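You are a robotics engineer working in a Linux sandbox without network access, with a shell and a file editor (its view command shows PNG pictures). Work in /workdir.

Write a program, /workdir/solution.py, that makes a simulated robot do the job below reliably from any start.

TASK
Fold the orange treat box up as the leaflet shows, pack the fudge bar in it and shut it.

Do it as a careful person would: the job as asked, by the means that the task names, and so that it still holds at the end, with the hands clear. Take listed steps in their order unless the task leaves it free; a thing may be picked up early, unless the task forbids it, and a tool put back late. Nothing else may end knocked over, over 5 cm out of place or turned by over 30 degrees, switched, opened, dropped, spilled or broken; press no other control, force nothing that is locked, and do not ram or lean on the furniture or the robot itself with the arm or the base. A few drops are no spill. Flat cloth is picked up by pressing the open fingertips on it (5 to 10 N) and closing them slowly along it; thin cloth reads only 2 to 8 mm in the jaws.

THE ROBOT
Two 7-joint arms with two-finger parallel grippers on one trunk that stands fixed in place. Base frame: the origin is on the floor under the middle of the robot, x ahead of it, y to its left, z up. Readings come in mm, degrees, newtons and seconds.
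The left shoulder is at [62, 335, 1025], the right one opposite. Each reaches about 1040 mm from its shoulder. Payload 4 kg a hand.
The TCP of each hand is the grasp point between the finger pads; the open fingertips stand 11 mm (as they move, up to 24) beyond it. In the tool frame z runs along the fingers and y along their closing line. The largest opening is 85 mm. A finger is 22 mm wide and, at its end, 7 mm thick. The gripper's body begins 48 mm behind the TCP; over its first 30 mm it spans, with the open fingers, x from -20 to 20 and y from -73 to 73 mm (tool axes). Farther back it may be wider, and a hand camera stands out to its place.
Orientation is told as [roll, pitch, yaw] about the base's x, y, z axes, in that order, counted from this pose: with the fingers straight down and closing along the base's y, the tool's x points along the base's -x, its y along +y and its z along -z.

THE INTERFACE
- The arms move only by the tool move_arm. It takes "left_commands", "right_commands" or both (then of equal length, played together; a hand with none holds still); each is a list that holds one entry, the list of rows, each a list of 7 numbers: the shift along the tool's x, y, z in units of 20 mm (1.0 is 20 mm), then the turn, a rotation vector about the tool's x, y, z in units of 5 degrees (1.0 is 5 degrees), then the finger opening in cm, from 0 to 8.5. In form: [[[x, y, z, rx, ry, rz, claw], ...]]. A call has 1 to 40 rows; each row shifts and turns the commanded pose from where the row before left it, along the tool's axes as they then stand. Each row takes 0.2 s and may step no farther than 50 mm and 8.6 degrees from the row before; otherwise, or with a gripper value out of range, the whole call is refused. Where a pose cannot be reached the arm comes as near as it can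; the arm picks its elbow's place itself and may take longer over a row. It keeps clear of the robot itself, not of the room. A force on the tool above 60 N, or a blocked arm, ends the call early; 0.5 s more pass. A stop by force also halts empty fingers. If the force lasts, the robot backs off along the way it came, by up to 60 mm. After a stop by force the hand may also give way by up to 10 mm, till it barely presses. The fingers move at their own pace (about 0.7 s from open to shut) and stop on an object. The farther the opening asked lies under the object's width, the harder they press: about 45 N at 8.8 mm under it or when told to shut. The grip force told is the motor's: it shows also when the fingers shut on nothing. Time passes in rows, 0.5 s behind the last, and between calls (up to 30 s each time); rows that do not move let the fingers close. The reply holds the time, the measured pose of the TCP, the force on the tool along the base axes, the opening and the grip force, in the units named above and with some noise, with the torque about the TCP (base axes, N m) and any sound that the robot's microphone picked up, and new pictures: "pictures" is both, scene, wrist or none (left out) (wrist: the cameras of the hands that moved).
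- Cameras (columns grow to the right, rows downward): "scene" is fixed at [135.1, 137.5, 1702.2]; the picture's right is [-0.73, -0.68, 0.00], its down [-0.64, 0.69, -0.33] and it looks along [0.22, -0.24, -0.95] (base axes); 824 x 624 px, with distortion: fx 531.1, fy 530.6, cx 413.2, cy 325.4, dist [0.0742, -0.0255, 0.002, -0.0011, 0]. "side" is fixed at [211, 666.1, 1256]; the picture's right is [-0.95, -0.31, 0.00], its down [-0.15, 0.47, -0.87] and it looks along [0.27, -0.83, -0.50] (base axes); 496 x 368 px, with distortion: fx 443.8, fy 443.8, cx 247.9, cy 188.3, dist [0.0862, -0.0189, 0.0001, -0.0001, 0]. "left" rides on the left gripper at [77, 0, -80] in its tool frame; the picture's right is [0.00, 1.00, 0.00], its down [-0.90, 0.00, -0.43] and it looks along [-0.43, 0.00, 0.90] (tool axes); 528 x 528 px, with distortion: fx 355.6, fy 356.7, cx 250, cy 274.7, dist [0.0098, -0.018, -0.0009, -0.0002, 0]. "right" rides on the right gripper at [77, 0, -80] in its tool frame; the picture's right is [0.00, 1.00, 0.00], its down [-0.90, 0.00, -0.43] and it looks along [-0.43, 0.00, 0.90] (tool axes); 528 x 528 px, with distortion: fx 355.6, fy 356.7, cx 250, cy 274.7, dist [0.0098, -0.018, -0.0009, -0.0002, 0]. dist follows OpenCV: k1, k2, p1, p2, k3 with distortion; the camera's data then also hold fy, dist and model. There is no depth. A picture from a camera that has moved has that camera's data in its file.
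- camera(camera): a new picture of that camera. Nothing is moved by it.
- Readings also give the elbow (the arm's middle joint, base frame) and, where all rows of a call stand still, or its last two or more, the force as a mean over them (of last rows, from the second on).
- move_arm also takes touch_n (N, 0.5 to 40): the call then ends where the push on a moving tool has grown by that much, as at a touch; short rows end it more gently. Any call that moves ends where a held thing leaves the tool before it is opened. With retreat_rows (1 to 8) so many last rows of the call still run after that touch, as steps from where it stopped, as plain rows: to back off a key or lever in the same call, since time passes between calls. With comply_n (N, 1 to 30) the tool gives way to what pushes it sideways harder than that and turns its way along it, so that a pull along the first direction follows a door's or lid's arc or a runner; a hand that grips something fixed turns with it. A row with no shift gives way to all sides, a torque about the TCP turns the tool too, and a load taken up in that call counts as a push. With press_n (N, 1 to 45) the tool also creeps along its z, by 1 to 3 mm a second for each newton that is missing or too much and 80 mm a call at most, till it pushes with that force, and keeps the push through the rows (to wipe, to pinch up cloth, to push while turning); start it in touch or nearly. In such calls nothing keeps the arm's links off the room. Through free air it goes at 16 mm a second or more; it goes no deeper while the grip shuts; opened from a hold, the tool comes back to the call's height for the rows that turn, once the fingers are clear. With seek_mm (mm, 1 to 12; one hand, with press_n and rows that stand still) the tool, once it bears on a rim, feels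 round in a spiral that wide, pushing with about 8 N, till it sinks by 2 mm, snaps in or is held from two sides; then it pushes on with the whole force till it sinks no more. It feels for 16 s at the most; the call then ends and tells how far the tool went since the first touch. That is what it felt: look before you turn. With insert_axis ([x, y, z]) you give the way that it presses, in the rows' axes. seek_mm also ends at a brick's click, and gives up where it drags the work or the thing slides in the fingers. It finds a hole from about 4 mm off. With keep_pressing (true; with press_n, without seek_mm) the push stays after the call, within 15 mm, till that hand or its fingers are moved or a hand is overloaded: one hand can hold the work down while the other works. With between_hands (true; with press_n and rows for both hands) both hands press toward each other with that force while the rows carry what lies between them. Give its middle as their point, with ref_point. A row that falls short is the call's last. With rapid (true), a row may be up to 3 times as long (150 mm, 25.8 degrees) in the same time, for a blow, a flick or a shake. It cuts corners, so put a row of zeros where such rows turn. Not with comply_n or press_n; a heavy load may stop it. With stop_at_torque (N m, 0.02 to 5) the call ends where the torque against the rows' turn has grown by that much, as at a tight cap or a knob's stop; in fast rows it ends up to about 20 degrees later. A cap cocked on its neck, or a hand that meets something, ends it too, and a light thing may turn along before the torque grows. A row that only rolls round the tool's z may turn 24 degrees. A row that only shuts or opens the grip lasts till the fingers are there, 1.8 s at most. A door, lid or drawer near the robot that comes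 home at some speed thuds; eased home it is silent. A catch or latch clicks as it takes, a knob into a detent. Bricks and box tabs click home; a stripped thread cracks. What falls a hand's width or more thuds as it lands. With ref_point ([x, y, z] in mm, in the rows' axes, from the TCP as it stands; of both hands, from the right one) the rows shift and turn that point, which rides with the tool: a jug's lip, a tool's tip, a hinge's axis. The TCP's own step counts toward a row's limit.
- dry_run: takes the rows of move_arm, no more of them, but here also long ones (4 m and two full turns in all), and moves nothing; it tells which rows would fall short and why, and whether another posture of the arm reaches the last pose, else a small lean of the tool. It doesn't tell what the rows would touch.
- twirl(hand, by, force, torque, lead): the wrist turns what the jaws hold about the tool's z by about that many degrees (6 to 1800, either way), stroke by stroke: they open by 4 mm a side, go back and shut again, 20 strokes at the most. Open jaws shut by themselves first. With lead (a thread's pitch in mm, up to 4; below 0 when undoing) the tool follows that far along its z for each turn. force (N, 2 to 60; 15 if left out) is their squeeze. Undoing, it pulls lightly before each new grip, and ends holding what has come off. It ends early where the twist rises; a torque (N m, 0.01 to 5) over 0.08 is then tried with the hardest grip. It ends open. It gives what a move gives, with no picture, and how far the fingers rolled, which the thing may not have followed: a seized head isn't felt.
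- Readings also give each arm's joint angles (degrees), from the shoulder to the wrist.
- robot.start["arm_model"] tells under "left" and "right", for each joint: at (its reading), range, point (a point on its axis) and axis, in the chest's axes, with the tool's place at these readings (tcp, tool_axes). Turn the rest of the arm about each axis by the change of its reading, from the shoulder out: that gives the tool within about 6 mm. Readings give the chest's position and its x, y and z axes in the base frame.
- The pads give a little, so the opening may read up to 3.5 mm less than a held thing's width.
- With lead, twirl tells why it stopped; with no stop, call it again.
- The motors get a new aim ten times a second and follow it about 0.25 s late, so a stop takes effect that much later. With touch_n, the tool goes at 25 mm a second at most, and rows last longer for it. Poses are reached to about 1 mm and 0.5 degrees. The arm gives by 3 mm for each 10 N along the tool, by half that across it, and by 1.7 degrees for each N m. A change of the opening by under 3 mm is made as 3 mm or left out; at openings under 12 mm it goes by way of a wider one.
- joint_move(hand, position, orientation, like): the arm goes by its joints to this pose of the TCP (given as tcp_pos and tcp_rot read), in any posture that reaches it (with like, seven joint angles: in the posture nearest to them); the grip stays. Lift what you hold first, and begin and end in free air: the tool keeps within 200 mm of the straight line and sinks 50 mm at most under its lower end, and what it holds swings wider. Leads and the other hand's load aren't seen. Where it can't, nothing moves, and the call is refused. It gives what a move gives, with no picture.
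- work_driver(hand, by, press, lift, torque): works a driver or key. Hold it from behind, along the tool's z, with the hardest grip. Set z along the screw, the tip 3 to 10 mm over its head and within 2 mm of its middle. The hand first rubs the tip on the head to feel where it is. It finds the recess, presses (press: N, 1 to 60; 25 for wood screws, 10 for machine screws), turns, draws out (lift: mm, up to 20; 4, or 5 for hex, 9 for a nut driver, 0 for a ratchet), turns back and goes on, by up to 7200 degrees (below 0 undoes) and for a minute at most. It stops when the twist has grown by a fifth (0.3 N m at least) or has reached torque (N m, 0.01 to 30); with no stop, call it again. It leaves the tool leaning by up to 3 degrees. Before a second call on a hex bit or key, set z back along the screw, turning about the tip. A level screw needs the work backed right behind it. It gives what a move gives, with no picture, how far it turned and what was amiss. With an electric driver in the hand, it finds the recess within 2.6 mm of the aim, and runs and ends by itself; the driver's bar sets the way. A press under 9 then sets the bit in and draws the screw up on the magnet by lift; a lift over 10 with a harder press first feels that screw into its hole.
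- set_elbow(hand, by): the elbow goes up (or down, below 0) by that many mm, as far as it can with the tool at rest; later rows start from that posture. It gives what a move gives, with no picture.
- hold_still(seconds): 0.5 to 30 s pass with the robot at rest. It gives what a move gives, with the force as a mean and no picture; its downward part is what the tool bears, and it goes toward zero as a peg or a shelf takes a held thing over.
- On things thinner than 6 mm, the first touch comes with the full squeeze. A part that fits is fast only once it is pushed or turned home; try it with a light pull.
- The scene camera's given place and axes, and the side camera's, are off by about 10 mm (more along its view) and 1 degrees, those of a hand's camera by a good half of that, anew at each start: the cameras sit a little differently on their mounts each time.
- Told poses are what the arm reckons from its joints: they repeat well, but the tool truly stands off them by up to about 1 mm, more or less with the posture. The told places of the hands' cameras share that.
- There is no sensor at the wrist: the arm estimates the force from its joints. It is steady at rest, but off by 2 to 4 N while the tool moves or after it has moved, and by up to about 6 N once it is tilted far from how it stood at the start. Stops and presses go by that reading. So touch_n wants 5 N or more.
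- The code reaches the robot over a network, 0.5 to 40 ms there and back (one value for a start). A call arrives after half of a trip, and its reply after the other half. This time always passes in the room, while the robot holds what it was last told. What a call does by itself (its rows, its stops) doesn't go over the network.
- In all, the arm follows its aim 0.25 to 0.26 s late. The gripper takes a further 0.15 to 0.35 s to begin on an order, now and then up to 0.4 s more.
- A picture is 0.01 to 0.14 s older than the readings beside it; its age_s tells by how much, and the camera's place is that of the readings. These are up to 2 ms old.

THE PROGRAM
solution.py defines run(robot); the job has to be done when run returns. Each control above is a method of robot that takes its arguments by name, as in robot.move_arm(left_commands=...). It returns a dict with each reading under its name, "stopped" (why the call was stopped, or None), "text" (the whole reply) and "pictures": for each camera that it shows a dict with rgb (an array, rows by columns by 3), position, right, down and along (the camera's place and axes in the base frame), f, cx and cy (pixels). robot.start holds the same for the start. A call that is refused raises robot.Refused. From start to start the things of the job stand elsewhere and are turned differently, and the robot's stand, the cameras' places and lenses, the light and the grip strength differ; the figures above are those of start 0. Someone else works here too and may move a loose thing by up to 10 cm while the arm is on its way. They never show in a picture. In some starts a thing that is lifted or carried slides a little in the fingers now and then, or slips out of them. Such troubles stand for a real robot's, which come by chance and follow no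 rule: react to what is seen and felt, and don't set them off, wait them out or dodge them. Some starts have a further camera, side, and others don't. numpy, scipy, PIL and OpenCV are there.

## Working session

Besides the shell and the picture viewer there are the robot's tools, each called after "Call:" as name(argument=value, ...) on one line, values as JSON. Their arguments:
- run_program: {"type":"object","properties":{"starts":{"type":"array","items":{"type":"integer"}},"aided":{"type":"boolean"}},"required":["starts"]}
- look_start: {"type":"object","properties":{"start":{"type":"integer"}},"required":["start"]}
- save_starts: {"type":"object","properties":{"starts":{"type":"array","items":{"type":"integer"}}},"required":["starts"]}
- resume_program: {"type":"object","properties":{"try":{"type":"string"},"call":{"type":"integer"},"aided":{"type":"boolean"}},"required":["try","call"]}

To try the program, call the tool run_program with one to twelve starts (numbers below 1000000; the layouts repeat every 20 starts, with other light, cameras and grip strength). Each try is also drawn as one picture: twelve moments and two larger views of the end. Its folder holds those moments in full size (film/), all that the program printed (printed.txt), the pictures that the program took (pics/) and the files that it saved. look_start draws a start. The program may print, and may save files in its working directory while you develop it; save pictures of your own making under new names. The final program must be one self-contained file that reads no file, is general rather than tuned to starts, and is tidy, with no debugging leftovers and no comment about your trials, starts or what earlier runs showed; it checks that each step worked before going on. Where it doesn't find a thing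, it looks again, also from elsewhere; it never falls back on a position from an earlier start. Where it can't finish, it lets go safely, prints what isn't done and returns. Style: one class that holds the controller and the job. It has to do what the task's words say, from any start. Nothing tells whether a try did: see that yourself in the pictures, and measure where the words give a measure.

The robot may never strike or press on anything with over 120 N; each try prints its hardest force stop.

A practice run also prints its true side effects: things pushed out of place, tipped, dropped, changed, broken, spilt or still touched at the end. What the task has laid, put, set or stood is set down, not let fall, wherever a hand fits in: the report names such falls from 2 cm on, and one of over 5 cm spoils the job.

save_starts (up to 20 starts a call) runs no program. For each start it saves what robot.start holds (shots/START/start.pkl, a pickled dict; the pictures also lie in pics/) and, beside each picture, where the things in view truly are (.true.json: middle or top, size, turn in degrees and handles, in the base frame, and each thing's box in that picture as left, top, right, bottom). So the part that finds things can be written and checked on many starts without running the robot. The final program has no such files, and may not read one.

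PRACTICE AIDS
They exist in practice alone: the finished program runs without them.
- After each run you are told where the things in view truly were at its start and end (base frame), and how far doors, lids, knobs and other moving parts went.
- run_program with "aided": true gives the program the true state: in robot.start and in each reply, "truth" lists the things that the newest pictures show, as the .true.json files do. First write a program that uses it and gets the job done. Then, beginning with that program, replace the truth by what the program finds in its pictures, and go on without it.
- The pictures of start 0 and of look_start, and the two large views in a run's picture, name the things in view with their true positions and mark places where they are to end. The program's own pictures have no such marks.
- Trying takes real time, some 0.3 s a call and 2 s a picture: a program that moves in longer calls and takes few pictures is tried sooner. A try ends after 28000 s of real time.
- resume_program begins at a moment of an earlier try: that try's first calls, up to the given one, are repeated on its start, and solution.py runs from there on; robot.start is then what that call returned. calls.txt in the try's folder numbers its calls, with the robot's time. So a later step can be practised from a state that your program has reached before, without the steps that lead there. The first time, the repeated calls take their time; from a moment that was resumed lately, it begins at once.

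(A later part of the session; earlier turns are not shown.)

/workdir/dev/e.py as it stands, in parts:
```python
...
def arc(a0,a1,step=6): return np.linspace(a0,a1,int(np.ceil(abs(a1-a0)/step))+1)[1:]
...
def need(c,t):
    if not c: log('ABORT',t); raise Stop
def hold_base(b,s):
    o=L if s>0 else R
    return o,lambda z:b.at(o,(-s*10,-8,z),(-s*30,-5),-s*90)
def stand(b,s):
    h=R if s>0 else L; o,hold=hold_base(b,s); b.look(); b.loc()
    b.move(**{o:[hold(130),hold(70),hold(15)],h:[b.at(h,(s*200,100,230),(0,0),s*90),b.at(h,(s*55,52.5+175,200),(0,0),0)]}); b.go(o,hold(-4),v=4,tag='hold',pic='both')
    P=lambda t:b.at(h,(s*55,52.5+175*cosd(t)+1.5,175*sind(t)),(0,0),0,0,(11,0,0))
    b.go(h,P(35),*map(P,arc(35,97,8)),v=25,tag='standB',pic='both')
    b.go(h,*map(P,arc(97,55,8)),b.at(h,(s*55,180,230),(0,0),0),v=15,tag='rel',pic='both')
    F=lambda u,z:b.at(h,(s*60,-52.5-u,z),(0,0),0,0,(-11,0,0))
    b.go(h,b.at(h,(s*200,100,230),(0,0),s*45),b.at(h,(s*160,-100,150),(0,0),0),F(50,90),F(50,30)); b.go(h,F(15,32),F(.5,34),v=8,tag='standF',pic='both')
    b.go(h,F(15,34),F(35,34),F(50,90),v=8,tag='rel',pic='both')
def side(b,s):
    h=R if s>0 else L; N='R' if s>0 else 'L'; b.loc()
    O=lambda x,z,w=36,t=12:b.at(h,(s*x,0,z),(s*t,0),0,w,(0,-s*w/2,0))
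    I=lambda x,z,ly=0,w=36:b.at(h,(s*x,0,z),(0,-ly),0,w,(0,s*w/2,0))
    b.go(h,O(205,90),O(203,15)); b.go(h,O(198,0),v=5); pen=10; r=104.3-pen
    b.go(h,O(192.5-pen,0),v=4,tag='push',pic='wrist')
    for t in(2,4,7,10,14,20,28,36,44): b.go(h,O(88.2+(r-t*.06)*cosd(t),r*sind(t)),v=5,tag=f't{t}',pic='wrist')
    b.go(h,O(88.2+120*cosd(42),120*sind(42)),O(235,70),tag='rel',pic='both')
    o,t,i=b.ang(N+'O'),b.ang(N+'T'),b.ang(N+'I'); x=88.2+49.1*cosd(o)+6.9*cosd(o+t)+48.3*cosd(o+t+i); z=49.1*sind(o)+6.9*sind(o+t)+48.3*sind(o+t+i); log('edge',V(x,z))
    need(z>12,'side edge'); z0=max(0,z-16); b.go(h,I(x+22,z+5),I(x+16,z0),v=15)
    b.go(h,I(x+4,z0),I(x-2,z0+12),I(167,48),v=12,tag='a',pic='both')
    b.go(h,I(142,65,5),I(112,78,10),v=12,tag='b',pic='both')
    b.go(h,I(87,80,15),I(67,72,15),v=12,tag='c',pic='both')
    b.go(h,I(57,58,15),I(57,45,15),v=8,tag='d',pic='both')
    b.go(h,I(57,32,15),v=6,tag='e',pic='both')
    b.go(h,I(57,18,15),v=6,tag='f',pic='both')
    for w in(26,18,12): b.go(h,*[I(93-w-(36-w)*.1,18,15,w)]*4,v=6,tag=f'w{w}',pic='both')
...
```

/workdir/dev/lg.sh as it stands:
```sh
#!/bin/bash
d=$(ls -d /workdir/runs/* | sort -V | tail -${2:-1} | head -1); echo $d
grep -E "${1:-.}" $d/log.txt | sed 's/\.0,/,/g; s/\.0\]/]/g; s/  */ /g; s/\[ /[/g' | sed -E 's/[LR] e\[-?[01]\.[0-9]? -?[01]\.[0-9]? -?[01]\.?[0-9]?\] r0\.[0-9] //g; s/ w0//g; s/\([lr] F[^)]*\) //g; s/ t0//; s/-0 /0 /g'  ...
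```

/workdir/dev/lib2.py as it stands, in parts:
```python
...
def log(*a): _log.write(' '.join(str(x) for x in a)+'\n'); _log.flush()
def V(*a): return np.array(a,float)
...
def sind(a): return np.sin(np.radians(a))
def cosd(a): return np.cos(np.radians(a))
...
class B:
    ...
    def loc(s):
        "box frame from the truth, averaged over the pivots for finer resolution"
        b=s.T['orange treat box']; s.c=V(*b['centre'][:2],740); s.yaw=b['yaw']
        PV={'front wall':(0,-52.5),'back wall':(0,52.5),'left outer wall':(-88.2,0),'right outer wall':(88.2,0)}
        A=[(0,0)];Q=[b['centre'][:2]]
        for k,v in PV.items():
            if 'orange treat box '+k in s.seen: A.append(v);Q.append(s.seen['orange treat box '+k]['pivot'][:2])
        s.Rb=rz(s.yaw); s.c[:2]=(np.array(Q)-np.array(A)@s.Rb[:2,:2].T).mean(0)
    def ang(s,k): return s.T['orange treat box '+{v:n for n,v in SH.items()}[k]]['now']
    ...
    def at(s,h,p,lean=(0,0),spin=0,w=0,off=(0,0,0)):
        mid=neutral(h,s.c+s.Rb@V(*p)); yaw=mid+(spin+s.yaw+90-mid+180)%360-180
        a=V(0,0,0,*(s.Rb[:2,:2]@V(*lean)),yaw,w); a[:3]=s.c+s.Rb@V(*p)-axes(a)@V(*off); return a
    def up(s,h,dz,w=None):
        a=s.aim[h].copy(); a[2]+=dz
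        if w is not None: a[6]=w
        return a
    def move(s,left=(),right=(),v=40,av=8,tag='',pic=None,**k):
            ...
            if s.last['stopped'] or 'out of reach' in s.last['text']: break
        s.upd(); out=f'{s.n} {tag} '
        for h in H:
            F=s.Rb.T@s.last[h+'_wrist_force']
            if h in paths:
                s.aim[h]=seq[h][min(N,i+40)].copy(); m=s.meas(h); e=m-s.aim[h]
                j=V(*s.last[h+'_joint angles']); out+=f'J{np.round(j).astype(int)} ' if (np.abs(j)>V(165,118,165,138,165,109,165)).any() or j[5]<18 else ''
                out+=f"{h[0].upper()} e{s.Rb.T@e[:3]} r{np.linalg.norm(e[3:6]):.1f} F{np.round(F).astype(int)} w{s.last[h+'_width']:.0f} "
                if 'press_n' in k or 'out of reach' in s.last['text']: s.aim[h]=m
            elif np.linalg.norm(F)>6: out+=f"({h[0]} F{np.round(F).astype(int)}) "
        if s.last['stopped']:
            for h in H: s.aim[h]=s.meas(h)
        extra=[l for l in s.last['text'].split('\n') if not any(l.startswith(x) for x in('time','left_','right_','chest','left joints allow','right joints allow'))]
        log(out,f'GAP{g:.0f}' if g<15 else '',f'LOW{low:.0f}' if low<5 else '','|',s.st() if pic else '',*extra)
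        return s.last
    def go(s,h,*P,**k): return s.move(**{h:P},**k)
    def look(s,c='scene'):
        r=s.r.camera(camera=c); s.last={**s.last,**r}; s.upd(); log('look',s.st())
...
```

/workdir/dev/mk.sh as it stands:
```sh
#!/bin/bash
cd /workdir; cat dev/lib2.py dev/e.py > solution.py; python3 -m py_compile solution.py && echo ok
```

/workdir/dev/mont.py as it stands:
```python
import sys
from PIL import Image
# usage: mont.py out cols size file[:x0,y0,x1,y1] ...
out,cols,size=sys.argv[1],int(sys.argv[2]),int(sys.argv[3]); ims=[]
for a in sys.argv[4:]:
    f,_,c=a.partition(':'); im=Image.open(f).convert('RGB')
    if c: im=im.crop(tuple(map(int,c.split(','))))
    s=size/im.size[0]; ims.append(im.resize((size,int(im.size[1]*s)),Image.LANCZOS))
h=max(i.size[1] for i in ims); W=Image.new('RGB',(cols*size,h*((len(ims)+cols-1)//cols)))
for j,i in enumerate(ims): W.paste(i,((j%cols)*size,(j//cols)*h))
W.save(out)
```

Call:
resume_program(try="023_start1", call=76, aided=true)

```text
start 1: the program ran to its end; ended at 214 s after 13 calls; force stops 0; side effects: treat box is still touched; picture: runs/025_start1/film.png
truly, at the start (base frame, mm): orange treat box middle [427.0, -17.0, 741.0], turned -173.0 degrees; fudge bar middle [330.0, 290.0, 751.0], turned 151.0 degrees; orange treat box inside top [427.0, -21.0, 743.0], turned -173.0 degrees; orange treat box back wall middle [436.0, -94.0, 741.0], turned to -0.0 degrees (shut 90.0, open 0.0); orange treat box lid middle [446.0, -168.0, 741.0], turned to -0.0 degrees (shut 90.0, open 0.0); orange treat box left back ear middle [543.0, -79.0, 741.0], turned to 0.0 degrees (shut 90.0, open 0.0); orange treat box left lid wing middle [540.0, -158.0, 741.0], turned to 0.0 degrees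 (shut 90.0, open 0.0); orange treat box right back ear middle [330.0, -106.0, 741.0], turned to 0.0 degrees (shut 90.0, open 0.0); orange treat box right lid wing middle [352.0, -181.0, 741.0], turned to 0.0 degrees (shut 90.0, open 0.0); orange treat box tuck flap middle [454.0, -240.0, 741.0], turned to -0.0 degrees (shut 90.0, open 0.0); orange treat box left outer wall middle [539.0, -3.0, 741.0], turned to -0.0 degrees (shut 90.0, open 0.0); orange treat box left front ear middle [524.0, 71.0, 741.0], turned to -0.0 degrees (shut 90.0, open 0.0); orange treat box right outer wall middle [315.0, -31.0, 741.0], turned to -0.0 degrees (shut 90.0, open 0.0); orange treat box front wall middle [417.0, 59.0, 741.0], turned to 0.0 degrees (shut 90.0, open 0.0); orange treat box left wall top middle [567.0, 0.0, 741.0], turned to 0.0 degrees (shut 90.0, open 0.0); orange treat box right wall top middle [287.0, -35.0, 741.0], turned to -0.0 degrees (shut 90.0, open 0.0)
truly, at the end (base frame, mm): orange treat box middle [489.0, -37.0, 741.0], turned -91.0 degrees; fudge bar middle [330.0, 290.0, 751.0], turned 151.0 degrees; orange treat box inside top [493.0, -37.0, 743.0], turned -91.0 degrees; orange treat box front wall middle [428.0, -36.0, 764.0], turned to 69.6 degrees (shut 90.0, open 0.0); orange treat box left front ear middle [451.0, 49.0, 771.0], turned to 88.2 degrees (shut 90.0, open 0.0); orange treat box back wall middle [552.0, -38.0, 764.0], turned to 64.7 degrees (shut 90.0, open 0.0); orange treat box left back ear middle [532.0, 48.0, 772.0], turned to 88.4 degrees (shut 90.0, open 0.0); orange treat box left outer wall middle [490.0, 76.0, 742.0], turned to 0.1 degrees (shut 90.0, open 0.0); orange treat box right inner wall middle [487.0, -205.0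, 742.0], turned to -1.5 degrees (shut 90.0, open 0.0); orange treat box right front ear middle [449.0, -122.0, 771.0], turned to 88.1 degrees (shut 90.0, open 0.0); orange treat box right back ear middle [530.0, -126.0, 772.0], turned to 81.5 degrees (shut 90.0, open 0.0); orange treat box left wall top middle [491.0, 104.0, 742.0], turned to 0.6 degrees (shut 90.0, open 0.0); orange treat box lid middle [583.0, -38.0, 832.0], turned to 1.2 degrees (shut 90.0, open 0.0); orange treat box right wall top middle [488.0, -178.0, 742.0], turned to 2.7 degrees (shut 90.0, open 0.0); orange treat box right outer wall middle [488.0, -150.0, 742.0], turned to 0.1 degrees (shut 90.0, open 0.0); orange treat box left lid wing middle [585.0, 56.0, 833.0], turned to 0.1 degrees (shut 90.0, open 0.0)
truly, parts that move: orange treat box back wall turns from 90 (shut) to 0 (open) degrees: -0 at the start, -0 to 64.9 on the way, 64.7 at the end; orange treat box lid turns from 90 (shut) to 0 (open) degrees: -0 at the start, -0 to 1.2 on the way, 1.2 at the end; orange treat box left back ear turns from 90 (shut) to 0 (open) degrees: 0 at the start, 0 to 88.4 on the way, 88.4 at the end; orange treat box left lid wing turns from 90 (shut) to 0 (open) degrees: 0 at the start, 0 to 0.1 on the way, 0.1 at the end; orange treat box right back ear turns from 90 (shut) to 0 (open) degrees: 0 at the start, 0 to 81.5 on the way, 81.5 at the end; orange treat box right lid wing turns from 90 (shut) to 0 (open) degrees: 0 at the start, 0 to 0.2 on the way, 0.2 at the end; orange treat box tuck flap turns from 90 (shut) to 0 (open) degrees: -0 at the start, -0 to -0 on the way, -0 at the end; orange treat box left outer wall turns from 90 (shut) to 0 (open) degrees: -0 at the start, -0 to 0.1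 on the way, 0.1 at the end
```

```bash
cd /workdir && dev/lg.sh . 1 300 | sed 's/lfe=88 lbe=88//'
```

```text
/workdir/runs/025_start1
left [483.6 -28.5 748. -5.4 30.8 269.8 0. ] [41.4 47.7 23.8 109.5 -87.5 41.5 -39.7]
right [373.6 -97.6 829.5 -0.2 -0.2 0.2 0. ] [1.1 37.1 -51.8 112.2 38.5 49.4 106.5]
1 F[1 -1 0] w36 | 
2 F[1 0 3] w36 | 
3 push R e[7.2 -0.3 0.4] r0.9 F[10 0 2] w37 | box[0 0 1] 0 F=70 B=65  rfe=88 rbe=82
4 t2 R e[7.3 -0.1 -1.3] r0.9 F[9 1 -1] w37 | box[0 0 1] 0 F=70 B=65  rfe=88 rbe=82
5 t4 R e[6.8 -0. -0.9] r0.9 F[10 1 -2] w37 | box[0 0 1] 0 F=70 B=65  rfe=88 rbe=82 RT=3 RI=3
6 t7 R e[4.9 -0.4 -0.8] r0.7 F[8 0 0] w37 | box[-2 0 1] -1 F=70 B=65  rfe=88 rbe=82 RT=6 RI=6
7 t10 R e[5. -0.1 -0.4] r0.7 F[7 1 -1] w37 | box[-2 0 1] -1 F=70 B=65  rfe=88 rbe=82 RO=2 RT=7 RI=7
8 t14 R e[4.6 -0.3 -0.9] r0.6 F[6 0 1] w37 | box[-2 0 1] -1 F=70 B=65  rfe=88 rbe=82 RO=3 RT=10 RI=10
9 t20 R e[4.5 -0.5 -0.6] r0.6 F[8 -1 0] w37 | box[-2 0 1] -1 F=70 B=65  rfe=88 rbe=82 RO=6 RT=12 RI=12
10 t28 R e[3.2 -0.2 0. ] r0.5 F[4 0 -1] w36 | box[-2 0 1] -1 F=70 B=65  rfe=88 rbe=82 RO=10 RT=19 RI=15
11 t36 F[0 -3 0] w36 | box[-2 0 1] -1 F=70 B=65  rfe=88 rbe=82 RT=3
12 t44 F[1 0 1] w36 | box[-2 0 1] -1 F=70 B=65  rfe=88 rbe=82 RT=3
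13 rel F[-1 -1 0] w36 | box[-2 0 1] -1 F=70 B=65  rfe=88 rbe=82 RT=3
edge [192.5 1.5]
ABORT side edge
```

```bash
cd /workdir && python3 - <<'E'
s=open('dev/e.py').read()
a=s.index("    b.go(h,O(205,90)"); c=s.index("    o,t,i=b.ang(N+'O')")
s=s[:a]+"""    o,hold=hold_base(b,s)
    b.move(**{h:[O(205,90),O(203,15)],o:[hold(-12)]}); b.go(h,O(198,0),v=5); pen=11
    b.go(h,O(192.5-pen,0),v=4,tag='push',pic='wrist')
    def E(f,k=1):
        p=max(0,f-14); return O(137.3+6.9*cosd(f/2)+48.3*cosd(f)-k*pen*cosd(p),6.9*sind(f/2)+48.3*sind(f)-k*4.5*sind(p)+min(f/10,1))
    for f0,f1 in((0,20),(20,40),(40,55),(55,70)): b.go(h,*map(E,arc(f0,f1,7)),v=7,tag=f'f{f1}',pic='wrist')
    b.go(h,E(65,-1),O(215,60),tag='rel',pic='both')
"""+s[c:]
s=s.replace("z=49.1*sind(o)+6.9*sind(o+t)+48.3*sind(o+t+i); log","z=49.1*sind(o)+6.9*sind(o+t)+48.3*sind(o+t+i); log").replace("need(z>12","need(z>8")
open('dev/e.py','w').write(s)
E
dev/mk.sh
```

```text
ok
```

Call:
resume_program(try="023_start1", call=76, aided=true)

```text
start 1: the program ran to its end; ended at 226 s after 18 calls; force stops 0; side effects: treat box is still touched; treat box right side is still touched; treat box right inner is still touched; picture: runs/026_start1/film.png
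truly, at the start (base frame, mm): orange treat box middle [427.0, -17.0, 741.0], turned -173.0 degrees; fudge bar middle [330.0, 290.0, 751.0], turned 151.0 degrees; orange treat box inside top [427.0, -21.0, 743.0], turned -173.0 degrees; orange treat box back wall middle [436.0, -94.0, 741.0], turned to -0.0 degrees (shut 90.0, open 0.0); orange treat box lid middle [446.0, -168.0, 741.0], turned to -0.0 degrees (shut 90.0, open 0.0); orange treat box left back ear middle [543.0, -79.0, 741.0], turned to 0.0 degrees (shut 90.0, open 0.0); orange treat box left lid wing middle [540.0, -158.0, 741.0], turned to 0.0 degrees (shut 90.0, open 0.0); orange treat box right back ear middle [330.0, -106.0, 741.0], turned to 0.0 degrees (shut 90.0, open 0.0); orange treat box right lid wing middle [352.0, -181.0, 741.0], turned to 0.0 degrees (shut 90.0, open 0.0); orange treat box tuck flap middle [454.0, -240.0, 741.0], turned to -0.0 degrees (shut 90.0, open 0.0); orange treat box left outer wall middle [539.0, -3.0, 741.0], turned to -0.0 degrees (shut 90.0, open 0.0); orange treat box left front ear middle [524.0, 71.0, 741.0], turned to -0.0 degrees (shut 90.0, open 0.0); orange treat box right outer wall middle [315.0, -31.0, 741.0], turned to -0.0 degrees (shut 90.0, open 0.0); orange treat box front wall middle [417.0, 59.0, 741.0], turned to 0.0 degrees (shut 90.0, open 0.0); orange treat box left wall top middle [567.0, 0.0, 741.0], turned to 0.0 degrees (shut 90.0, open 0.0); orange treat box right wall top middle [287.0, -35.0, 741.0], turned to -0.0 degrees (shut 90.0, open 0.0)
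truly, at the end (base frame, mm): orange treat box middle [490.0, -43.0, 741.0], turned -91.0 degrees; fudge bar middle [330.0, 290.0, 751.0], turned 151.0 degrees; orange treat box inside top [494.0, -43.0, 743.0], turned -91.0 degrees; orange treat box right inner wall middle [489.0, -112.0, 780.0], turned to 116.4 degrees (shut 90.0, open 0.0); orange treat box right wall top middle [489.0, -130.0, 794.0], turned to 19.5 degrees (shut 90.0, open 0.0); orange treat box right outer wall middle [489.0, -131.0, 766.0], turned to 89.6 degrees (shut 90.0, open 0.0); orange treat box right front ear middle [450.0, -128.0, 771.0], turned to 89.4 degrees (shut 90.0, open 0.0); orange treat box right back ear middle [531.0, -129.0, 772.0], turned to 89.3 degrees (shut 90.0, open 0.0); orange treat box front wall middle [429.0, -42.0, 764.0], turned to 69.8 degrees (shut 90.0, open 0.0); orange treat box left front ear middle [451.0, 43.0, 771.0], turned to 88.2 degrees (shut 90.0, open 0.0); orange treat box back wall middle [553.0, -44.0, 764.0], turned to 64.6 degrees (shut 90.0, open 0.0); orange treat box left back ear middle [533.0, 42.0, 772.0], turned to 88.4 degrees (shut 90.0, open 0.0); orange treat box left outer wall middle [491.0, 70.0, 742.0], turned to 0.0 degrees (shut 90.0, open 0.0); orange treat box right lid wing middle [584.0, -138.0, 833.0], turned to 0.2 degrees (shut 90.0, open 0.0); orange treat box left wall top middle [491.0, 98.0, 742.0], turned to 0.6 degrees (shut 90.0, open 0.0); orange treat box lid middle [584.0, -44.0, 832.0], turned to 1.1 degrees (shut 90.0, open 0.0)
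truly, parts that move: orange treat box back wall turns from 90 (shut) to 0 (open) degrees: -0 at the start, -0 to 64.9 on the way, 64.6 at the end; orange treat box lid turns from 90 (shut) to 0 (open) degrees: -0 at the start, -0 to 1.2 on the way, 1.1 at the end; orange treat box left back ear turns from 90 (shut) to 0 (open) degrees: 0 at the start, 0 to 88.4 on the way, 88.4 at the end; orange treat box left lid wing turns from 90 (shut) to 0 (open) degrees: 0 at the start, 0 to 0.1 on the way, 0.1 at the end; orange treat box right back ear turns from 90 (shut) to 0 (open) degrees: 0 at the start, 0 to 94.6 on the way, 89.3 at the end; orange treat box right lid wing turns from 90 (shut) to 0 (open) degrees: 0 at the start, 0 to 0.2 on the way, 0.2 at the end; orange treat box tuck flap turns from 90 (shut) to 0 (open) degrees: -0 at the start, -0 to -0 on the way, -0 at the end; orange treat box left outer wall turns from 90 (shut) to 0 (open) degrees: -0 at the start, -0 to 0.1 on the way, 0 at the end
```

```bash
cd /workdir && dev/lg.sh . 1 300 | sed 's/lfe=88 lbe=88//'
```

```text
/workdir/runs/026_start1
left [483.6 -28.5 748. -5.4 30.8 269.8 0. ] [41.4 47.7 23.8 109.5 -87.5 41.5 -39.7]
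right [373.6 -97.6 829.5 -0.2 -0.2 0.2 0. ] [1.1 37.1 -51.8 112.2 38.5 49.4 106.5]
1 L e[-0.9 3. 19.6] r1.0 F[-11 -8 52] R e[0.4 -0.6 0. ] r0.2 F[1 -1 0] w36 | 
2 F[0 -1 2] w36 | 
3 push R e[8.1 -1.1 0.5] r0.9 F[11 0 3] w37 | box[0 0 1] 0 F=70 B=65  rfe=88 rbe=82
4 f20 R e[7.6 -1. -0.3] r0.9 F[10 -2 1] w37 | box[0 0 1] 0 F=70 B=65  rfe=88 rbe=82 RT=10 RI=11
5 f40 R e[6.3 -0.8 0.5] r0.8 F[8 -2 2] w37 | box[0 0 1] 0 F=70 B=65  rfe=88 rbe=82 RT=15 RI=26
6 f55 R e[3.8 -0.8 1.5] r0.6 F[6 -1 4] w37 | box[0 0 1] 0 F=70 B=65  rfe=88 rbe=82 RT=14 RI=46
7 f70 R e[2.6 -0.5 0.8] r0.4 F[5 -2 2] w36 | box[0 0 1] 0 F=70 B=65  rfe=88 rbe=82 RT=13 RI=61
8 rel R e[0.8 -0.3 0. ] r0.2 F[0 0 0] w36 | box[0 0 1] 0 F=70 B=65  rfe=88 rbe=82 RI=27
edge [187.1 22.3]
9 F[1 0 2] w36 | 
10 a F[2 -1 -2] w36 | box[1 0 1] 0 F=70 B=65  rfe=88 rbe=82 RO=14 RT=11 RI=52
11 b F[2 0 0] w36 | box[1 0 1] 0 F=70 B=65  rfe=88 rbe=82 RO=53 RT=12 RI=55
12 c F[1 1 4] w36 | box[1 0 1] 0 F=70 B=64  rfe=88 rbe=86 RO=84 RT=14 RI=62
13 d F[0 1 5] w36 | box[1 0 1] 0 F=70 B=64  rfe=95 rbe=95 RO=92 RT=14 RI=104
14 e F[1 0 6] w36 | box[1 0 1] 0 F=70 B=64  rfe=90 rbe=90 RO=90 RT=13 RI=118
15 f R e[-4.2 1.7 5.4] r0.6 F[-4 2 10] w38 | box[1 0 1] 0 F=70 B=64  rfe=90 rbe=89 RO=90 RT=17 RI=117
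16 w26 R e[-7.4 1.8 2.8] r0.5 F[-9 3 6] w38 | box[1 0 1] 0 F=70 B=64  rfe=89 rbe=89 RO=90 RT=18 RI=118
17 w18 R e[-8.6 2. 1.9] r0.6 F[-13 4 3] w38 | box[3 0 1] -1 F=70 B=64  rfe=89 rbe=89 RO=90 RT=19 RI=117
18 w12 R e[-10. 2.2 1.7] r0.8 F[-15 4 2] w38 | box[4 1 1] -1 F=70 B=65  rfe=89 rbe=89 RO=90 RT=20 RI=116
```

```bash
cd /workdir && ls runs/026_start1/pics | grep png | tail -8; p=runs/026_start1/pics; python3 dev/mont.py /tmp/m.png 3 520 $(ls $p/*_right.png | tail -6 | head -1) $(ls $p/*_right.png | tail -1) $(ls $p/*_scene.png | tail -1):300,200,650,550
```

```text
122_right.png
122_scene.png
123_right.png
123_scene.png
124_right.png
124_scene.png
125_right.png
125_scene.png
```

View /tmp/m.png

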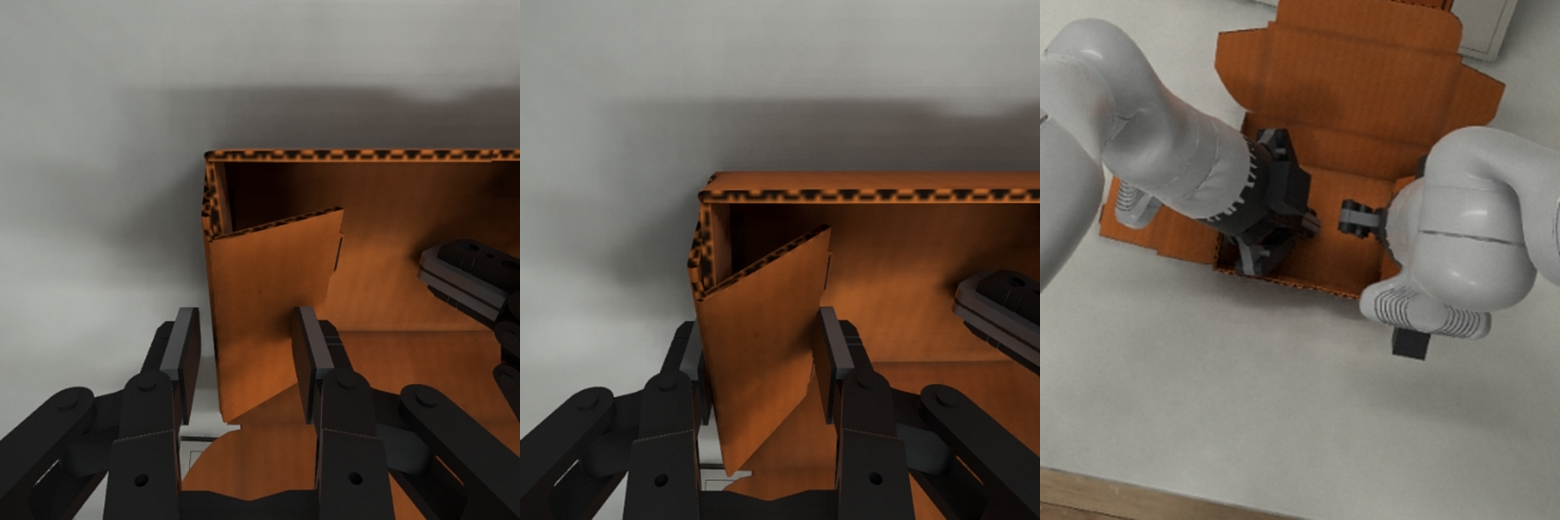

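```bash
cd /workdir
cp dev/e.py dev/e_026.py; cat > dev/e.py <<'E'
L,R='left','right'
def arc(a0,a1,step=6): return np.linspace(a0,a1,int(np.ceil(abs(a1-a0)/step))+1)[1:]
def wrap(a): return (a+180)%360-180
class Stop(Exception): pass
def need(c,t):
    if not c: log('ABORT',t); raise Stop
def hold_base(b,s):
    o=L if s>0 else R
    return o,lambda z:b.at(o,(-s*25,-8,z),(-s*25,-5),-s*90)
def edge(b,s):
    N='R' if s>0 else 'L'; o,t,i=b.ang(N+'O'),b.ang(N+'T'),b.ang(N+'I')
    return 88.2+49.1*cosd(o)+6.9*cosd(o+t)+48.3*cosd(o+t+i),49.1*sind(o)+6.9*sind(o+t)+48.3*sind(o+t+i)
def curl(b,s,pen=11):
    h=R if s>0 else L; o,hold=hold_base(b,s); b.look(); b.loc()
    O=lambda x,z,w=36,t=12:b.at(h,(s*x,0,z),(s*t,0),0,w,(0,-s*w/2,0))
    b.move(**{h:[O(205,130),O(205,70),O(203,15)],o:[hold(130),hold(70),hold(15)]}); b.move(**{h:[O(198,0)],o:[hold(-9)]},v=5,tag='hold')
    b.go(h,O(192.5-pen,0),v=4,tag='push',pic='wrist')
    def E(f,k=1):
        p=max(0,f-14); return O(137.3+6.9*cosd(f/2)+48.3*cosd(f)-k*pen*cosd(p),6.9*sind(f/2)+48.3*sind(f)-k*4.5*sind(p)+min(f/10,1))
    b.go(h,*map(E,arc(0,66,7)),v=7,tag='curl',pic='wrist')
    b.go(h,E(62,-1),O(215,60),tag='rel',pic='both')
def crease(b,s):
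    h=R if s>0 else L; b.look(); b.loc(); x,z=edge(b,s); need(z>8,'edge')
    O=lambda x,z,w=50,t=12:b.at(h,(s*x,0,z),(s*t,0),0,w,(0,-s*w/2,0))
    P=lambda o,l,w=0,d=2:b.at(h,(s*(88.2+49.1*cosd(o)),0,1.4+49.1*sind(o)),(-s*l,0),0,w,(0,0,d))
    z0=max(1,z-16)
    b.go(h,O(x+12,z+30,85,20),O(x+10,z0,85,20),v=15)
    b.go(h,O(x-4,z0,85,20),O(x-12,z0+10,85,20),O(158,32,85,15),v=12,tag='a',pic='both')
    b.go(h,O(135,48,70,10),O(113,54,50,0),v=12,tag='b',pic='both')
    b.go(h,P(90,0,50),P(90,0,0),*[P(90,0)]*4,tag='pinch',pic='both')
    b.go(h,*[P(o,(90-o)*.3) for o in arc(90,50,8)],v=8,tag='T',pic='both')
    b.go(h,*[P(o,(90-o)*.4) for o in arc(50,15,8)],v=8,tag='T',pic='both')
    b.go(h,*[P(o,30) for o in arc(15,60,8)],v=8,tag='back',pic='both')
    b.go(h,*[P(60,30,30)]*3,P(60,20,40,65),b.at(h,(s*170,0,120),(0,0),0,36),v=20,tag='rel',pic='both')
def clamp(b,s):
    o,hold=hold_base(b,s); b.look(); b.loc()
    def C(t,dz):
        (y1,z1),(y0,z0)=[(e*(52.5+q*cosd(t)-a*sind(t)),1.4+q*sind(t)+a*cosd(t)) for e,a,q in((1,35,40),(-1,44,34.1))]
        return b.at(o,(-s*87,(y0+y1)/2,(z0+z1)/2+dz),(-s*5,-np.degrees(np.arctan2(z1-z0,y1-y0))),-s*90,min(85,np.hypot(y1-y0,z1-z0)-4))
    t0=min(b.ang('F'),b.ang('B'))-3
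    b.go(o,hold(20),hold(80),C(t0,40),C(t0,8)); b.go(o,C(t0,-3),v=4,tag='land',pic='both')
    for t in arc(t0,92,7): b.go(o,C(t,-4),C(t,-4),tag=f'c{t:.0f}',pic='both')
def roll(b,s):
    h=R if s>0 else L; b.loc(); x,z=edge(b,s); log('edge',V(x,z))
    I=lambda x,z,ly=15,w=36:b.at(h,(s*x,0,z),(0,-ly),0,w,(0,s*w/2,0))
    b.go(h,I(150,110),I(140,65)); b.go(h,I(112,72),I(87,76),I(67,72),v=12,tag='c',pic='both')
    b.go(h,I(57,58),I(57,45),v=8,tag='d',pic='both')
    b.go(h,I(57,32),v=6,tag='e',pic='both')
    b.go(h,I(57,18),v=6,tag='f',pic='both')
    for w in(26,18,12,4): b.go(h,*[I(min(93-w-(36-w)*.1,85-w/2),18,15,w)]*4,v=6,tag=f'w{w}',pic='both')
def run(robot):
    b=B(robot); b.loc()
    try:
        crease(b,1); clamp(b,1); roll(b,1)
    except Stop: pass
E
dev/mk.sh; sed -n 83,86p runs/026_start1/calls.txt
```

```text
ok
83 209.3 s move_arm
84 211.2 s move_arm
85 213.1 s move_arm
86 214.8 s move_arm
```

Call:
resume_program(try="026_start1", call=84, aided=true)

```text
start 1: the program ran to its end; ended at 251 s after 26 calls; force stops 0; side effects: treat box right front ear is still touched; treat box left front ear is still touched; picture: runs/027_start1/film.png
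truly, at the start (base frame, mm): orange treat box middle [427.0, -17.0, 741.0], turned -173.0 degrees; fudge bar middle [330.0, 290.0, 751.0], turned 151.0 degrees; orange treat box inside top [427.0, -21.0, 743.0], turned -173.0 degrees; orange treat box back wall middle [436.0, -94.0, 741.0], turned to -0.0 degrees (shut 90.0, open 0.0); orange treat box lid middle [446.0, -168.0, 741.0], turned to -0.0 degrees (shut 90.0, open 0.0); orange treat box left back ear middle [543.0, -79.0, 741.0], turned to 0.0 degrees (shut 90.0, open 0.0); orange treat box left lid wing middle [540.0, -158.0, 741.0], turned to 0.0 degrees (shut 90.0, open 0.0); orange treat box right back ear middle [330.0, -106.0, 741.0], turned to 0.0 degrees (shut 90.0, open 0.0); orange treat box right lid wing middle [352.0, -181.0, 741.0], turned to 0.0 degrees (shut 90.0, open 0.0); orange treat box tuck flap middle [454.0, -240.0, 741.0], turned to -0.0 degrees (shut 90.0, open 0.0); orange treat box left outer wall middle [539.0, -3.0, 741.0], turned to -0.0 degrees (shut 90.0, open 0.0); orange treat box left front ear middle [524.0, 71.0, 741.0], turned to -0.0 degrees (shut 90.0, open 0.0); orange treat box right outer wall middle [315.0, -31.0, 741.0], turned to -0.0 degrees (shut 90.0, open 0.0); orange treat box front wall middle [417.0, 59.0, 741.0], turned to 0.0 degrees (shut 90.0, open 0.0); orange treat box left wall top middle [567.0, 0.0, 741.0], turned to 0.0 degrees (shut 90.0, open 0.0); orange treat box right wall top middle [287.0, -35.0, 741.0], turned to -0.0 degrees (shut 90.0, open 0.0)
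truly, at the end (base frame, mm): orange treat box middle [488.0, -37.0, 741.0], turned -92.0 degrees; fudge bar middle [330.0, 290.0, 751.0], turned 151.0 degrees; orange treat box inside top [492.0, -37.0, 743.0], turned -92.0 degrees; orange treat box right front ear middle [452.0, -121.0, 768.0], turned to 89.2 degrees (shut 90.0, open 0.0); orange treat box left front ear middle [458.0, 53.0, 767.0], turned to 79.0 degrees (shut 90.0, open 0.0); orange treat box right outer wall middle [485.0, -150.0, 747.0], turned to 13.4 degrees (shut 90.0, open 0.0); orange treat box left back ear middle [538.0, 49.0, 773.0], turned to 83.2 degrees (shut 90.0, open 0.0); orange treat box left outer wall middle [492.0, 76.0, 742.0], turned to 0.9 degrees (shut 90.0, open 0.0); orange treat box right back ear middle [532.0, -127.0, 773.0], turned to 81.4 degrees (shut 90.0, open 0.0); orange treat box right inner wall middle [484.0, -180.0, 779.0], turned to 72.4 degrees (shut 90.0, open 0.0); orange treat box right wall top middle [484.0, -177.0, 754.0], turned to 2.9 degrees (shut 90.0, open 0.0); orange treat box left wall top middle [493.0, 103.0, 742.0], turned to 0.6 degrees (shut 90.0, open 0.0); orange treat box left inner wall middle [494.0, 131.0, 743.0], turned to 0.0 degrees (shut 90.0, open 0.0); orange treat box front wall middle [433.0, -36.0, 765.0], turned to 82.2 degrees (shut 90.0, open 0.0); orange treat box back wall middle [555.0, -40.0, 762.0], turned to 56.3 degrees (shut 90.0, open 0.0); orange treat box left lid wing middle [601.0, 53.0, 825.0], turned to -1.4 degrees (shut 90.0, open 0.0)
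truly, parts that move: orange treat box back wall turns from 90 (shut) to 0 (open) degrees: -0 at the start, -0 to 83.4 on the way, 56.3 at the end; orange treat box lid turns from 90 (shut) to 0 (open) degrees: -0 at the start, -8.4 to 1.2 on the way, -0.9 at the end; orange treat box left back ear turns from 90 (shut) to 0 (open) degrees: 0 at the start, 0 to 88.4 on the way, 83.2 at the end; orange treat box left lid wing turns from 90 (shut) to 0 (open) degrees: 0 at the start, -2 to 0.1 on the way, -1.4 at the end; orange treat box right back ear turns from 90 (shut) to 0 (open) degrees: 0 at the start, 0 to 81.5 on the way, 81.4 at the end; orange treat box right lid wing turns from 90 (shut) to 0 (open) degrees: 0 at the start, 0 to 0.2 on the way, 0.2 at the end; orange treat box tuck flap turns from 90 (shut) to 0 (open) degrees: -0 at the start, -0 to -0 on the way, -0 at the end; orange treat box left outer wall turns from 90 (shut) to 0 (open) degrees: -0 at the start, -0 to 1.2 on the way, 0.9 at the end
```

```bash
cd /workdir && dev/lg.sh . 1 300
```

```text
/workdir/runs/027_start1
left [483.8 -28.7 747.6 -6. 30.5 270.1 0. ] [41.7 47.6 23.6 109.8 -88.3 40.6 -39.4]
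right [488.3 -237.6 803.6 0.2 -12.1 -0.1 36. ] [-32.3 49. -57.2 106.2 39.6 46.4 138.7]
look box[0 0 1] 0 F=70 B=65 lfe=88 lbe=88 rfe=88 rbe=82 RI=27
1 F[0 1 1] w85 | 
2 a F[3 1 0] w85 | box[1 0 1] 0 F=70 B=65 lfe=88 lbe=88 rfe=88 rbe=82 RO=7 RT=10 RI=50
3 b F[5 -1 1] w50 | box[1 0 1] 0 F=70 B=65 lfe=88 lbe=88 rfe=88 rbe=82 RO=36 RT=14 RI=85
4 pinch R e[3.5 0.2 2.1] r1.1 F[8 -2 5] w8 | box[1 0 1] 0 F=70 B=65 lfe=88 lbe=88 rfe=88 rbe=82 RO=40 RT=14 RI=101
5 T F[1 0 4] w4 | box[1 0 1] 0 F=70 B=65 lfe=88 lbe=88 rfe=88 rbe=82 RO=2 RT=11 RI=110
6 T R e[-18.1 1.9 10.9] r1.5 F[-17 1 22] w4 | box[8 2 1] 0 F=70 B=65 lfe=88 lbe=88 rfe=88 rbe=82 RI=143
7 back R e[2.4 1.9 -0.9] r0.7 F[6 3 -1] w4 | box[8 2 1] 0 F=70 B=65 lfe=88 lbe=88 rfe=88 rbe=82 RO=17 RT=6 RI=119
8 rel F[1 1 0] w37 | box[8 2 1] 0 F=70 B=65 lfe=88 lbe=88 rfe=88 rbe=82 RO=14 RT=3 RI=72
look box[8 2 1] 0 F=70 B=65 lfe=88 lbe=88 rfe=88 rbe=82 RO=14 RT=3 RI=72
9 L e[1.3 1.6 -20.3] r1.2 F[1 2 16] w70 | 
10 land L e[1.8 0.7 -19.7] r0.8 F[1 0 14] w72 | box[-9 -5 1] 0 F=93 B=70 lfe=88 lbe=87 rbe=82 RT=3 RI=72 lid=-8
11 c68 L e[0.8 -2.4 -24.9] r1.6 F[3 0 6] w60 | box[-9 -5 1] -1 F=93 B=74 lfe=87 lbe=85 rbe=82 RT=3 RI=72
12 c74 L e[0. -2.2 -26. ] r1.7 F[2 1 7] w50 | box[-9 -5 2] -1 F=93 B=79 lfe=86 lbe=85 rbe=82 RT=3 RI=72
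13 c80 L e[-0.2 -1.3 -24.5] r1.7 F[0 0 10] w43 | box[-9 -5 1] -1 F=93 B=82 lfe=85 lbe=84 rbe=82 RT=3 RI=72
14 c86 L e[-0.2 0.7 -18.6] r1.2 F[-1 0 19] w35 | box[-9 -5 1] -1 F=93 B=83 lfe=85 lbe=84 rbe=82 RT=3 RI=72
15 c92 L e[-0.3 -0. -18.6] r2.3 F[0 1 3] w20 | box[-10 -3 1] -2 F=82 B=57 lfe=79 lbe=83 rbe=81 RT=3 RI=72 stopped in row 2 (left hand): the held thing left the tool; the commanded pose is now the measured one
edge [142.6 62.6]
16 F[1 1 1] w37 | 
17 c F[2 0 0] w37 | box[0 0 1] 0 F=82 B=56 lfe=79 lbe=83 rfe=88 rbe=81 RO=13 RT=3 RI=72
18 d F[1 1 0] w37 | box[0 0 1] 0 F=82 B=56 lfe=79 lbe=83 rfe=88 rbe=81 RO=13 RT=3 RI=72
19 e F[1 2 2] w37 | box[0 0 1] 0 F=82 B=56 lfe=79 lbe=83 rfe=88 rbe=81 RO=13 RT=3 RI=72
20 f F[0 0 2] w37 | box[0 0 1] 0 F=82 B=56 lfe=79 lbe=83 rfe=88 rbe=81 RO=13 RT=3 RI=72
21 w26 F[0 0 0] w26 | box[0 0 1] 0 F=82 B=56 lfe=79 lbe=83 rfe=88 rbe=81 RO=13 RT=3 RI=72
22 w18 F[0 1 -1] w18 | box[0 0 1] 0 F=82 B=56 lfe=79 lbe=83 rfe=88 rbe=81 RO=13 RT=3 RI=72
23 w12 R e[0.7 -0.3 1. ] r0.1 F[0 1 0] w12 | box[0 0 1] 0 F=82 B=56 lfe=79 lbe=83 rfe=88 rbe=81 RO=13 RT=3 RI=72
24 w4 F[1 1 0] w4 | box[0 0 1] 0 F=82 B=56 lfe=79 lbe=83 rfe=89 rbe=81 RO=13 RT=3 RI=72
```

```bash
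cd /workdir
python3 - <<'E'
s=open('dev/lib2.py').read()
s=s.replace("                if 'press_n' in k or","                if np.linalg.norm(F)<6 and abs(e[2])>5: s.aim[h]=m; out+='RESYNC '\n                if 'press_n' in k or")
open('dev/lib2.py','w').write(s)
s=open('dev/e.py').read()
a=s.index("def curl"); c=s.index("def clamp")
s=s[:a]+'''def curl(b,s,pen=11):
    h=R if s>0 else L; o,hold=hold_base(b,s); b.look(); b.loc()
    O=lambda x,z,w=36,t=12:b.at(h,(s*x,0,z),(s*t,0),0,w,(0,-s*w/2,0))
    b.go(o,b.up(o,40))
    b.move(**{h:[O(205,130),O(205,70),O(203,15)],o:[hold(70),hold(70),hold(15)]}); b.move(**{h:[O(198,0)],o:[hold(-9)]},v=5,tag='hold')
    b.go(h,O(192.5-pen,0),v=4,tag='push',pic='wrist')
    def E(f,k=1):
        p=max(0,f-12); t=min(f/2,13); return O(137.3+6.9*cosd(t)+48.3*cosd(f)-k*np.interp(f,(30,70),(pen,7))*cosd(p),6.9*sind(t)+48.3*sind(f)-k*3.5*sind(p)+min(f/10,1))
    for f0,f1 in((0,70),(70,90),(90,108)): b.go(h,*map(E,arc(f0,f1,7)),v=7,tag='curl',pic='wrist')
    b.go(h,E(105,-3),O(165,75),O(200,70,70,20),tag='rel',pic='both')
def crease(b,s):
    h=R if s>0 else L; b.look(); b.loc(); x,z=edge(b,s); need(z>8,'edge')
    O=lambda x,z,w=50,t=12:b.at(h,(s*x,0,z),(s*t,0),0,w,(0,-s*w/2,0))
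    Q=lambda o,w=0,d=4:b.at(h,(s*(88.2+56*cosd(o)),0,1.4+56*sind(o)+d),(0,0),0,w)
    P=lambda o,l,w=0,d=2:b.at(h,(s*(88.2+49.1*cosd(o)),0,1.4+49.1*sind(o)),(-s*l,0),0,w,(0,0,d))
    b.go(h,O(x+10,z+10,70,20),O(x+10,max(1,z-28),70,20),v=15)
    b.go(h,O(x-5,max(1,z-28),70,20),O(165,10,50,10),Q(0,30,7),v=10,tag='a',pic='both')
    b.go(h,*[Q(0,0,5)]*4,tag='pinch',pic='both')
    b.go(h,*[Q(o,0,5) for o in arc(0,90,9)],v=10,tag='O',pic='both')
    b.go(h,*[Q(90,7,5)]*5,tag='loose',pic='wrist'); b.go(h,P(90,0,7),v=4,tag='slide',pic='wrist'); b.go(h,*[P(90,0)]*4,tag='pinch',pic='both')
    b.go(h,*[P(o,(90-o)*.4) for o in arc(90,50,8)],v=8,tag='T',pic='both')
    b.go(h,*[P(o,(90-o)*.4) for o in arc(50,15,8)],v=8,tag='T',pic='both')
    b.go(h,*[P(o,30) for o in arc(15,60,8)],v=8,tag='back',pic='both')
    b.go(h,*[P(60,30,30)]*3,P(60,20,40,65),b.at(h,(s*170,0,120),(0,0),0,36),v=20,tag='rel',pic='both')
'''+s[c:]
s=s.replace("b.go(o,hold(20),hold(80),C(t0,40)","b.go(o,b.up(o,50)); b.go(o,hold(80),C(t0,40)").replace("crease(b,1); clamp","curl(b,1); crease(b,1); clamp")
open('dev/e.py','w').write(s)
E
dev/mk.sh
```

```text
ok
```

Call:
resume_program(try="023_start1", call=76, aided=true)

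```text
start 1: the program ran to its end; ended at 264 s after 39 calls; force stops 0; side effects: treat box right front ear is still touched; treat box left front ear is still touched; treat box right back ear is still touched; treat box left back ear is still touched; treat box right inner is still touched; picture: runs/028_start1/film.png
truly, at the start (base frame, mm): orange treat box middle [427.0, -17.0, 741.0], turned -173.0 degrees; fudge bar middle [330.0, 290.0, 751.0], turned 151.0 degrees; orange treat box inside top [427.0, -21.0, 743.0], turned -173.0 degrees; orange treat box back wall middle [436.0, -94.0, 741.0], turned to -0.0 degrees (shut 90.0, open 0.0); orange treat box lid middle [446.0, -168.0, 741.0], turned to -0.0 degrees (shut 90.0, open 0.0); orange treat box left back ear middle [543.0, -79.0, 741.0], turned to 0.0 degrees (shut 90.0, open 0.0); orange treat box left lid wing middle [540.0, -158.0, 741.0], turned to 0.0 degrees (shut 90.0, open 0.0); orange treat box right back ear middle [330.0, -106.0, 741.0], turned to 0.0 degrees (shut 90.0, open 0.0); orange treat box right lid wing middle [352.0, -181.0, 741.0], turned to 0.0 degrees (shut 90.0, open 0.0); orange treat box tuck flap middle [454.0, -240.0, 741.0], turned to -0.0 degrees (shut 90.0, open 0.0); orange treat box left outer wall middle [539.0, -3.0, 741.0], turned to -0.0 degrees (shut 90.0, open 0.0); orange treat box left front ear middle [524.0, 71.0, 741.0], turned to -0.0 degrees (shut 90.0, open 0.0); orange treat box right outer wall middle [315.0, -31.0, 741.0], turned to -0.0 degrees (shut 90.0, open 0.0); orange treat box front wall middle [417.0, 59.0, 741.0], turned to 0.0 degrees (shut 90.0, open 0.0); orange treat box left wall top middle [567.0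, 0.0, 741.0], turned to 0.0 degrees (shut 90.0, open 0.0); orange treat box right wall top middle [287.0, -35.0, 741.0], turned to -0.0 degrees (shut 90.0, open 0.0)
truly, at the end (base frame, mm): orange treat box middle [486.0, -28.0, 741.0], turned -92.0 degrees; fudge bar middle [330.0, 290.0, 751.0], turned 151.0 degrees; orange treat box inside top [490.0, -29.0, 743.0], turned -92.0 degrees; orange treat box right inner wall middle [481.0, -135.0, 782.0], turned to 52.3 degrees (shut 90.0, open 0.0); orange treat box right outer wall middle [481.0, -138.0, 754.0], turned to 30.0 degrees (shut 90.0, open 0.0); orange treat box right front ear middle [451.0, -115.0, 765.0], turned to 81.4 degrees (shut 90.0, open 0.0); orange treat box right back ear middle [513.0, -118.0, 765.0], turned to 80.7 degrees (shut 90.0, open 0.0); orange treat box right wall top middle [480.0, -158.0, 769.0], turned to 74.7 degrees (shut 90.0, open 0.0); orange treat box left back ear middle [520.0, 51.0, 765.0], turned to 100.2 degrees (shut 90.0, open 0.0); orange treat box left front ear middle [459.0, 54.0, 765.0], turned to 99.5 degrees (shut 90.0, open 0.0); orange treat box left outer wall middle [491.0, 85.0, 742.0], turned to 0.8 degrees (shut 90.0, open 0.0); orange treat box left lid wing middle [546.0, 64.0, 843.0], turned to 0.0 degrees (shut 90.0, open 0.0); orange treat box right lid wing middle [538.0, -125.0, 843.0], turned to 0.2 degrees (shut 90.0, open 0.0); orange treat box left wall top middle [492.0, 112.0, 742.0], turned to 0.6 degrees (shut 90.0, open 0.0); orange treat box back wall middle [539.0, -31.0, 766.0], turned to 88.4 degrees (shut 90.0, open 0.0); orange treat box front wall middle [433.0, -26.0, 766.0], turned to 88.8 degrees (shut 90.0, open 0.0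)
truly, parts that move: orange treat box back wall turns from 90 (shut) to 0 (open) degrees: -0 at the start, -0 to 91.3 on the way, 88.4 at the end; orange treat box lid turns from 90 (shut) to 0 (open) degrees: -0 at the start, -1.4 to 1.2 on the way, -1 at the end; orange treat box left back ear turns from 90 (shut) to 0 (open) degrees: 0 at the start, 0 to 105.6 on the way, 100.2 at the end; orange treat box left lid wing turns from 90 (shut) to 0 (open) degrees: 0 at the start, 0 to 0.1 on the way, 0 at the end; orange treat box right back ear turns from 90 (shut) to 0 (open) degrees: 0 at the start, 0 to 89.9 on the way, 80.7 at the end; orange treat box right lid wing turns from 90 (shut) to 0 (open) degrees: 0 at the start, 0 to 0.2 on the way, 0.2 at the end; orange treat box tuck flap turns from 90 (shut) to 0 (open) degrees: -0 at the start, -0 to -0 on the way, -0 at the end; orange treat box left outer wall turns from 90 (shut) to 0 (open) degrees: -0 at the start, -0 to 0.9 on the way, 0.8 at the end
```

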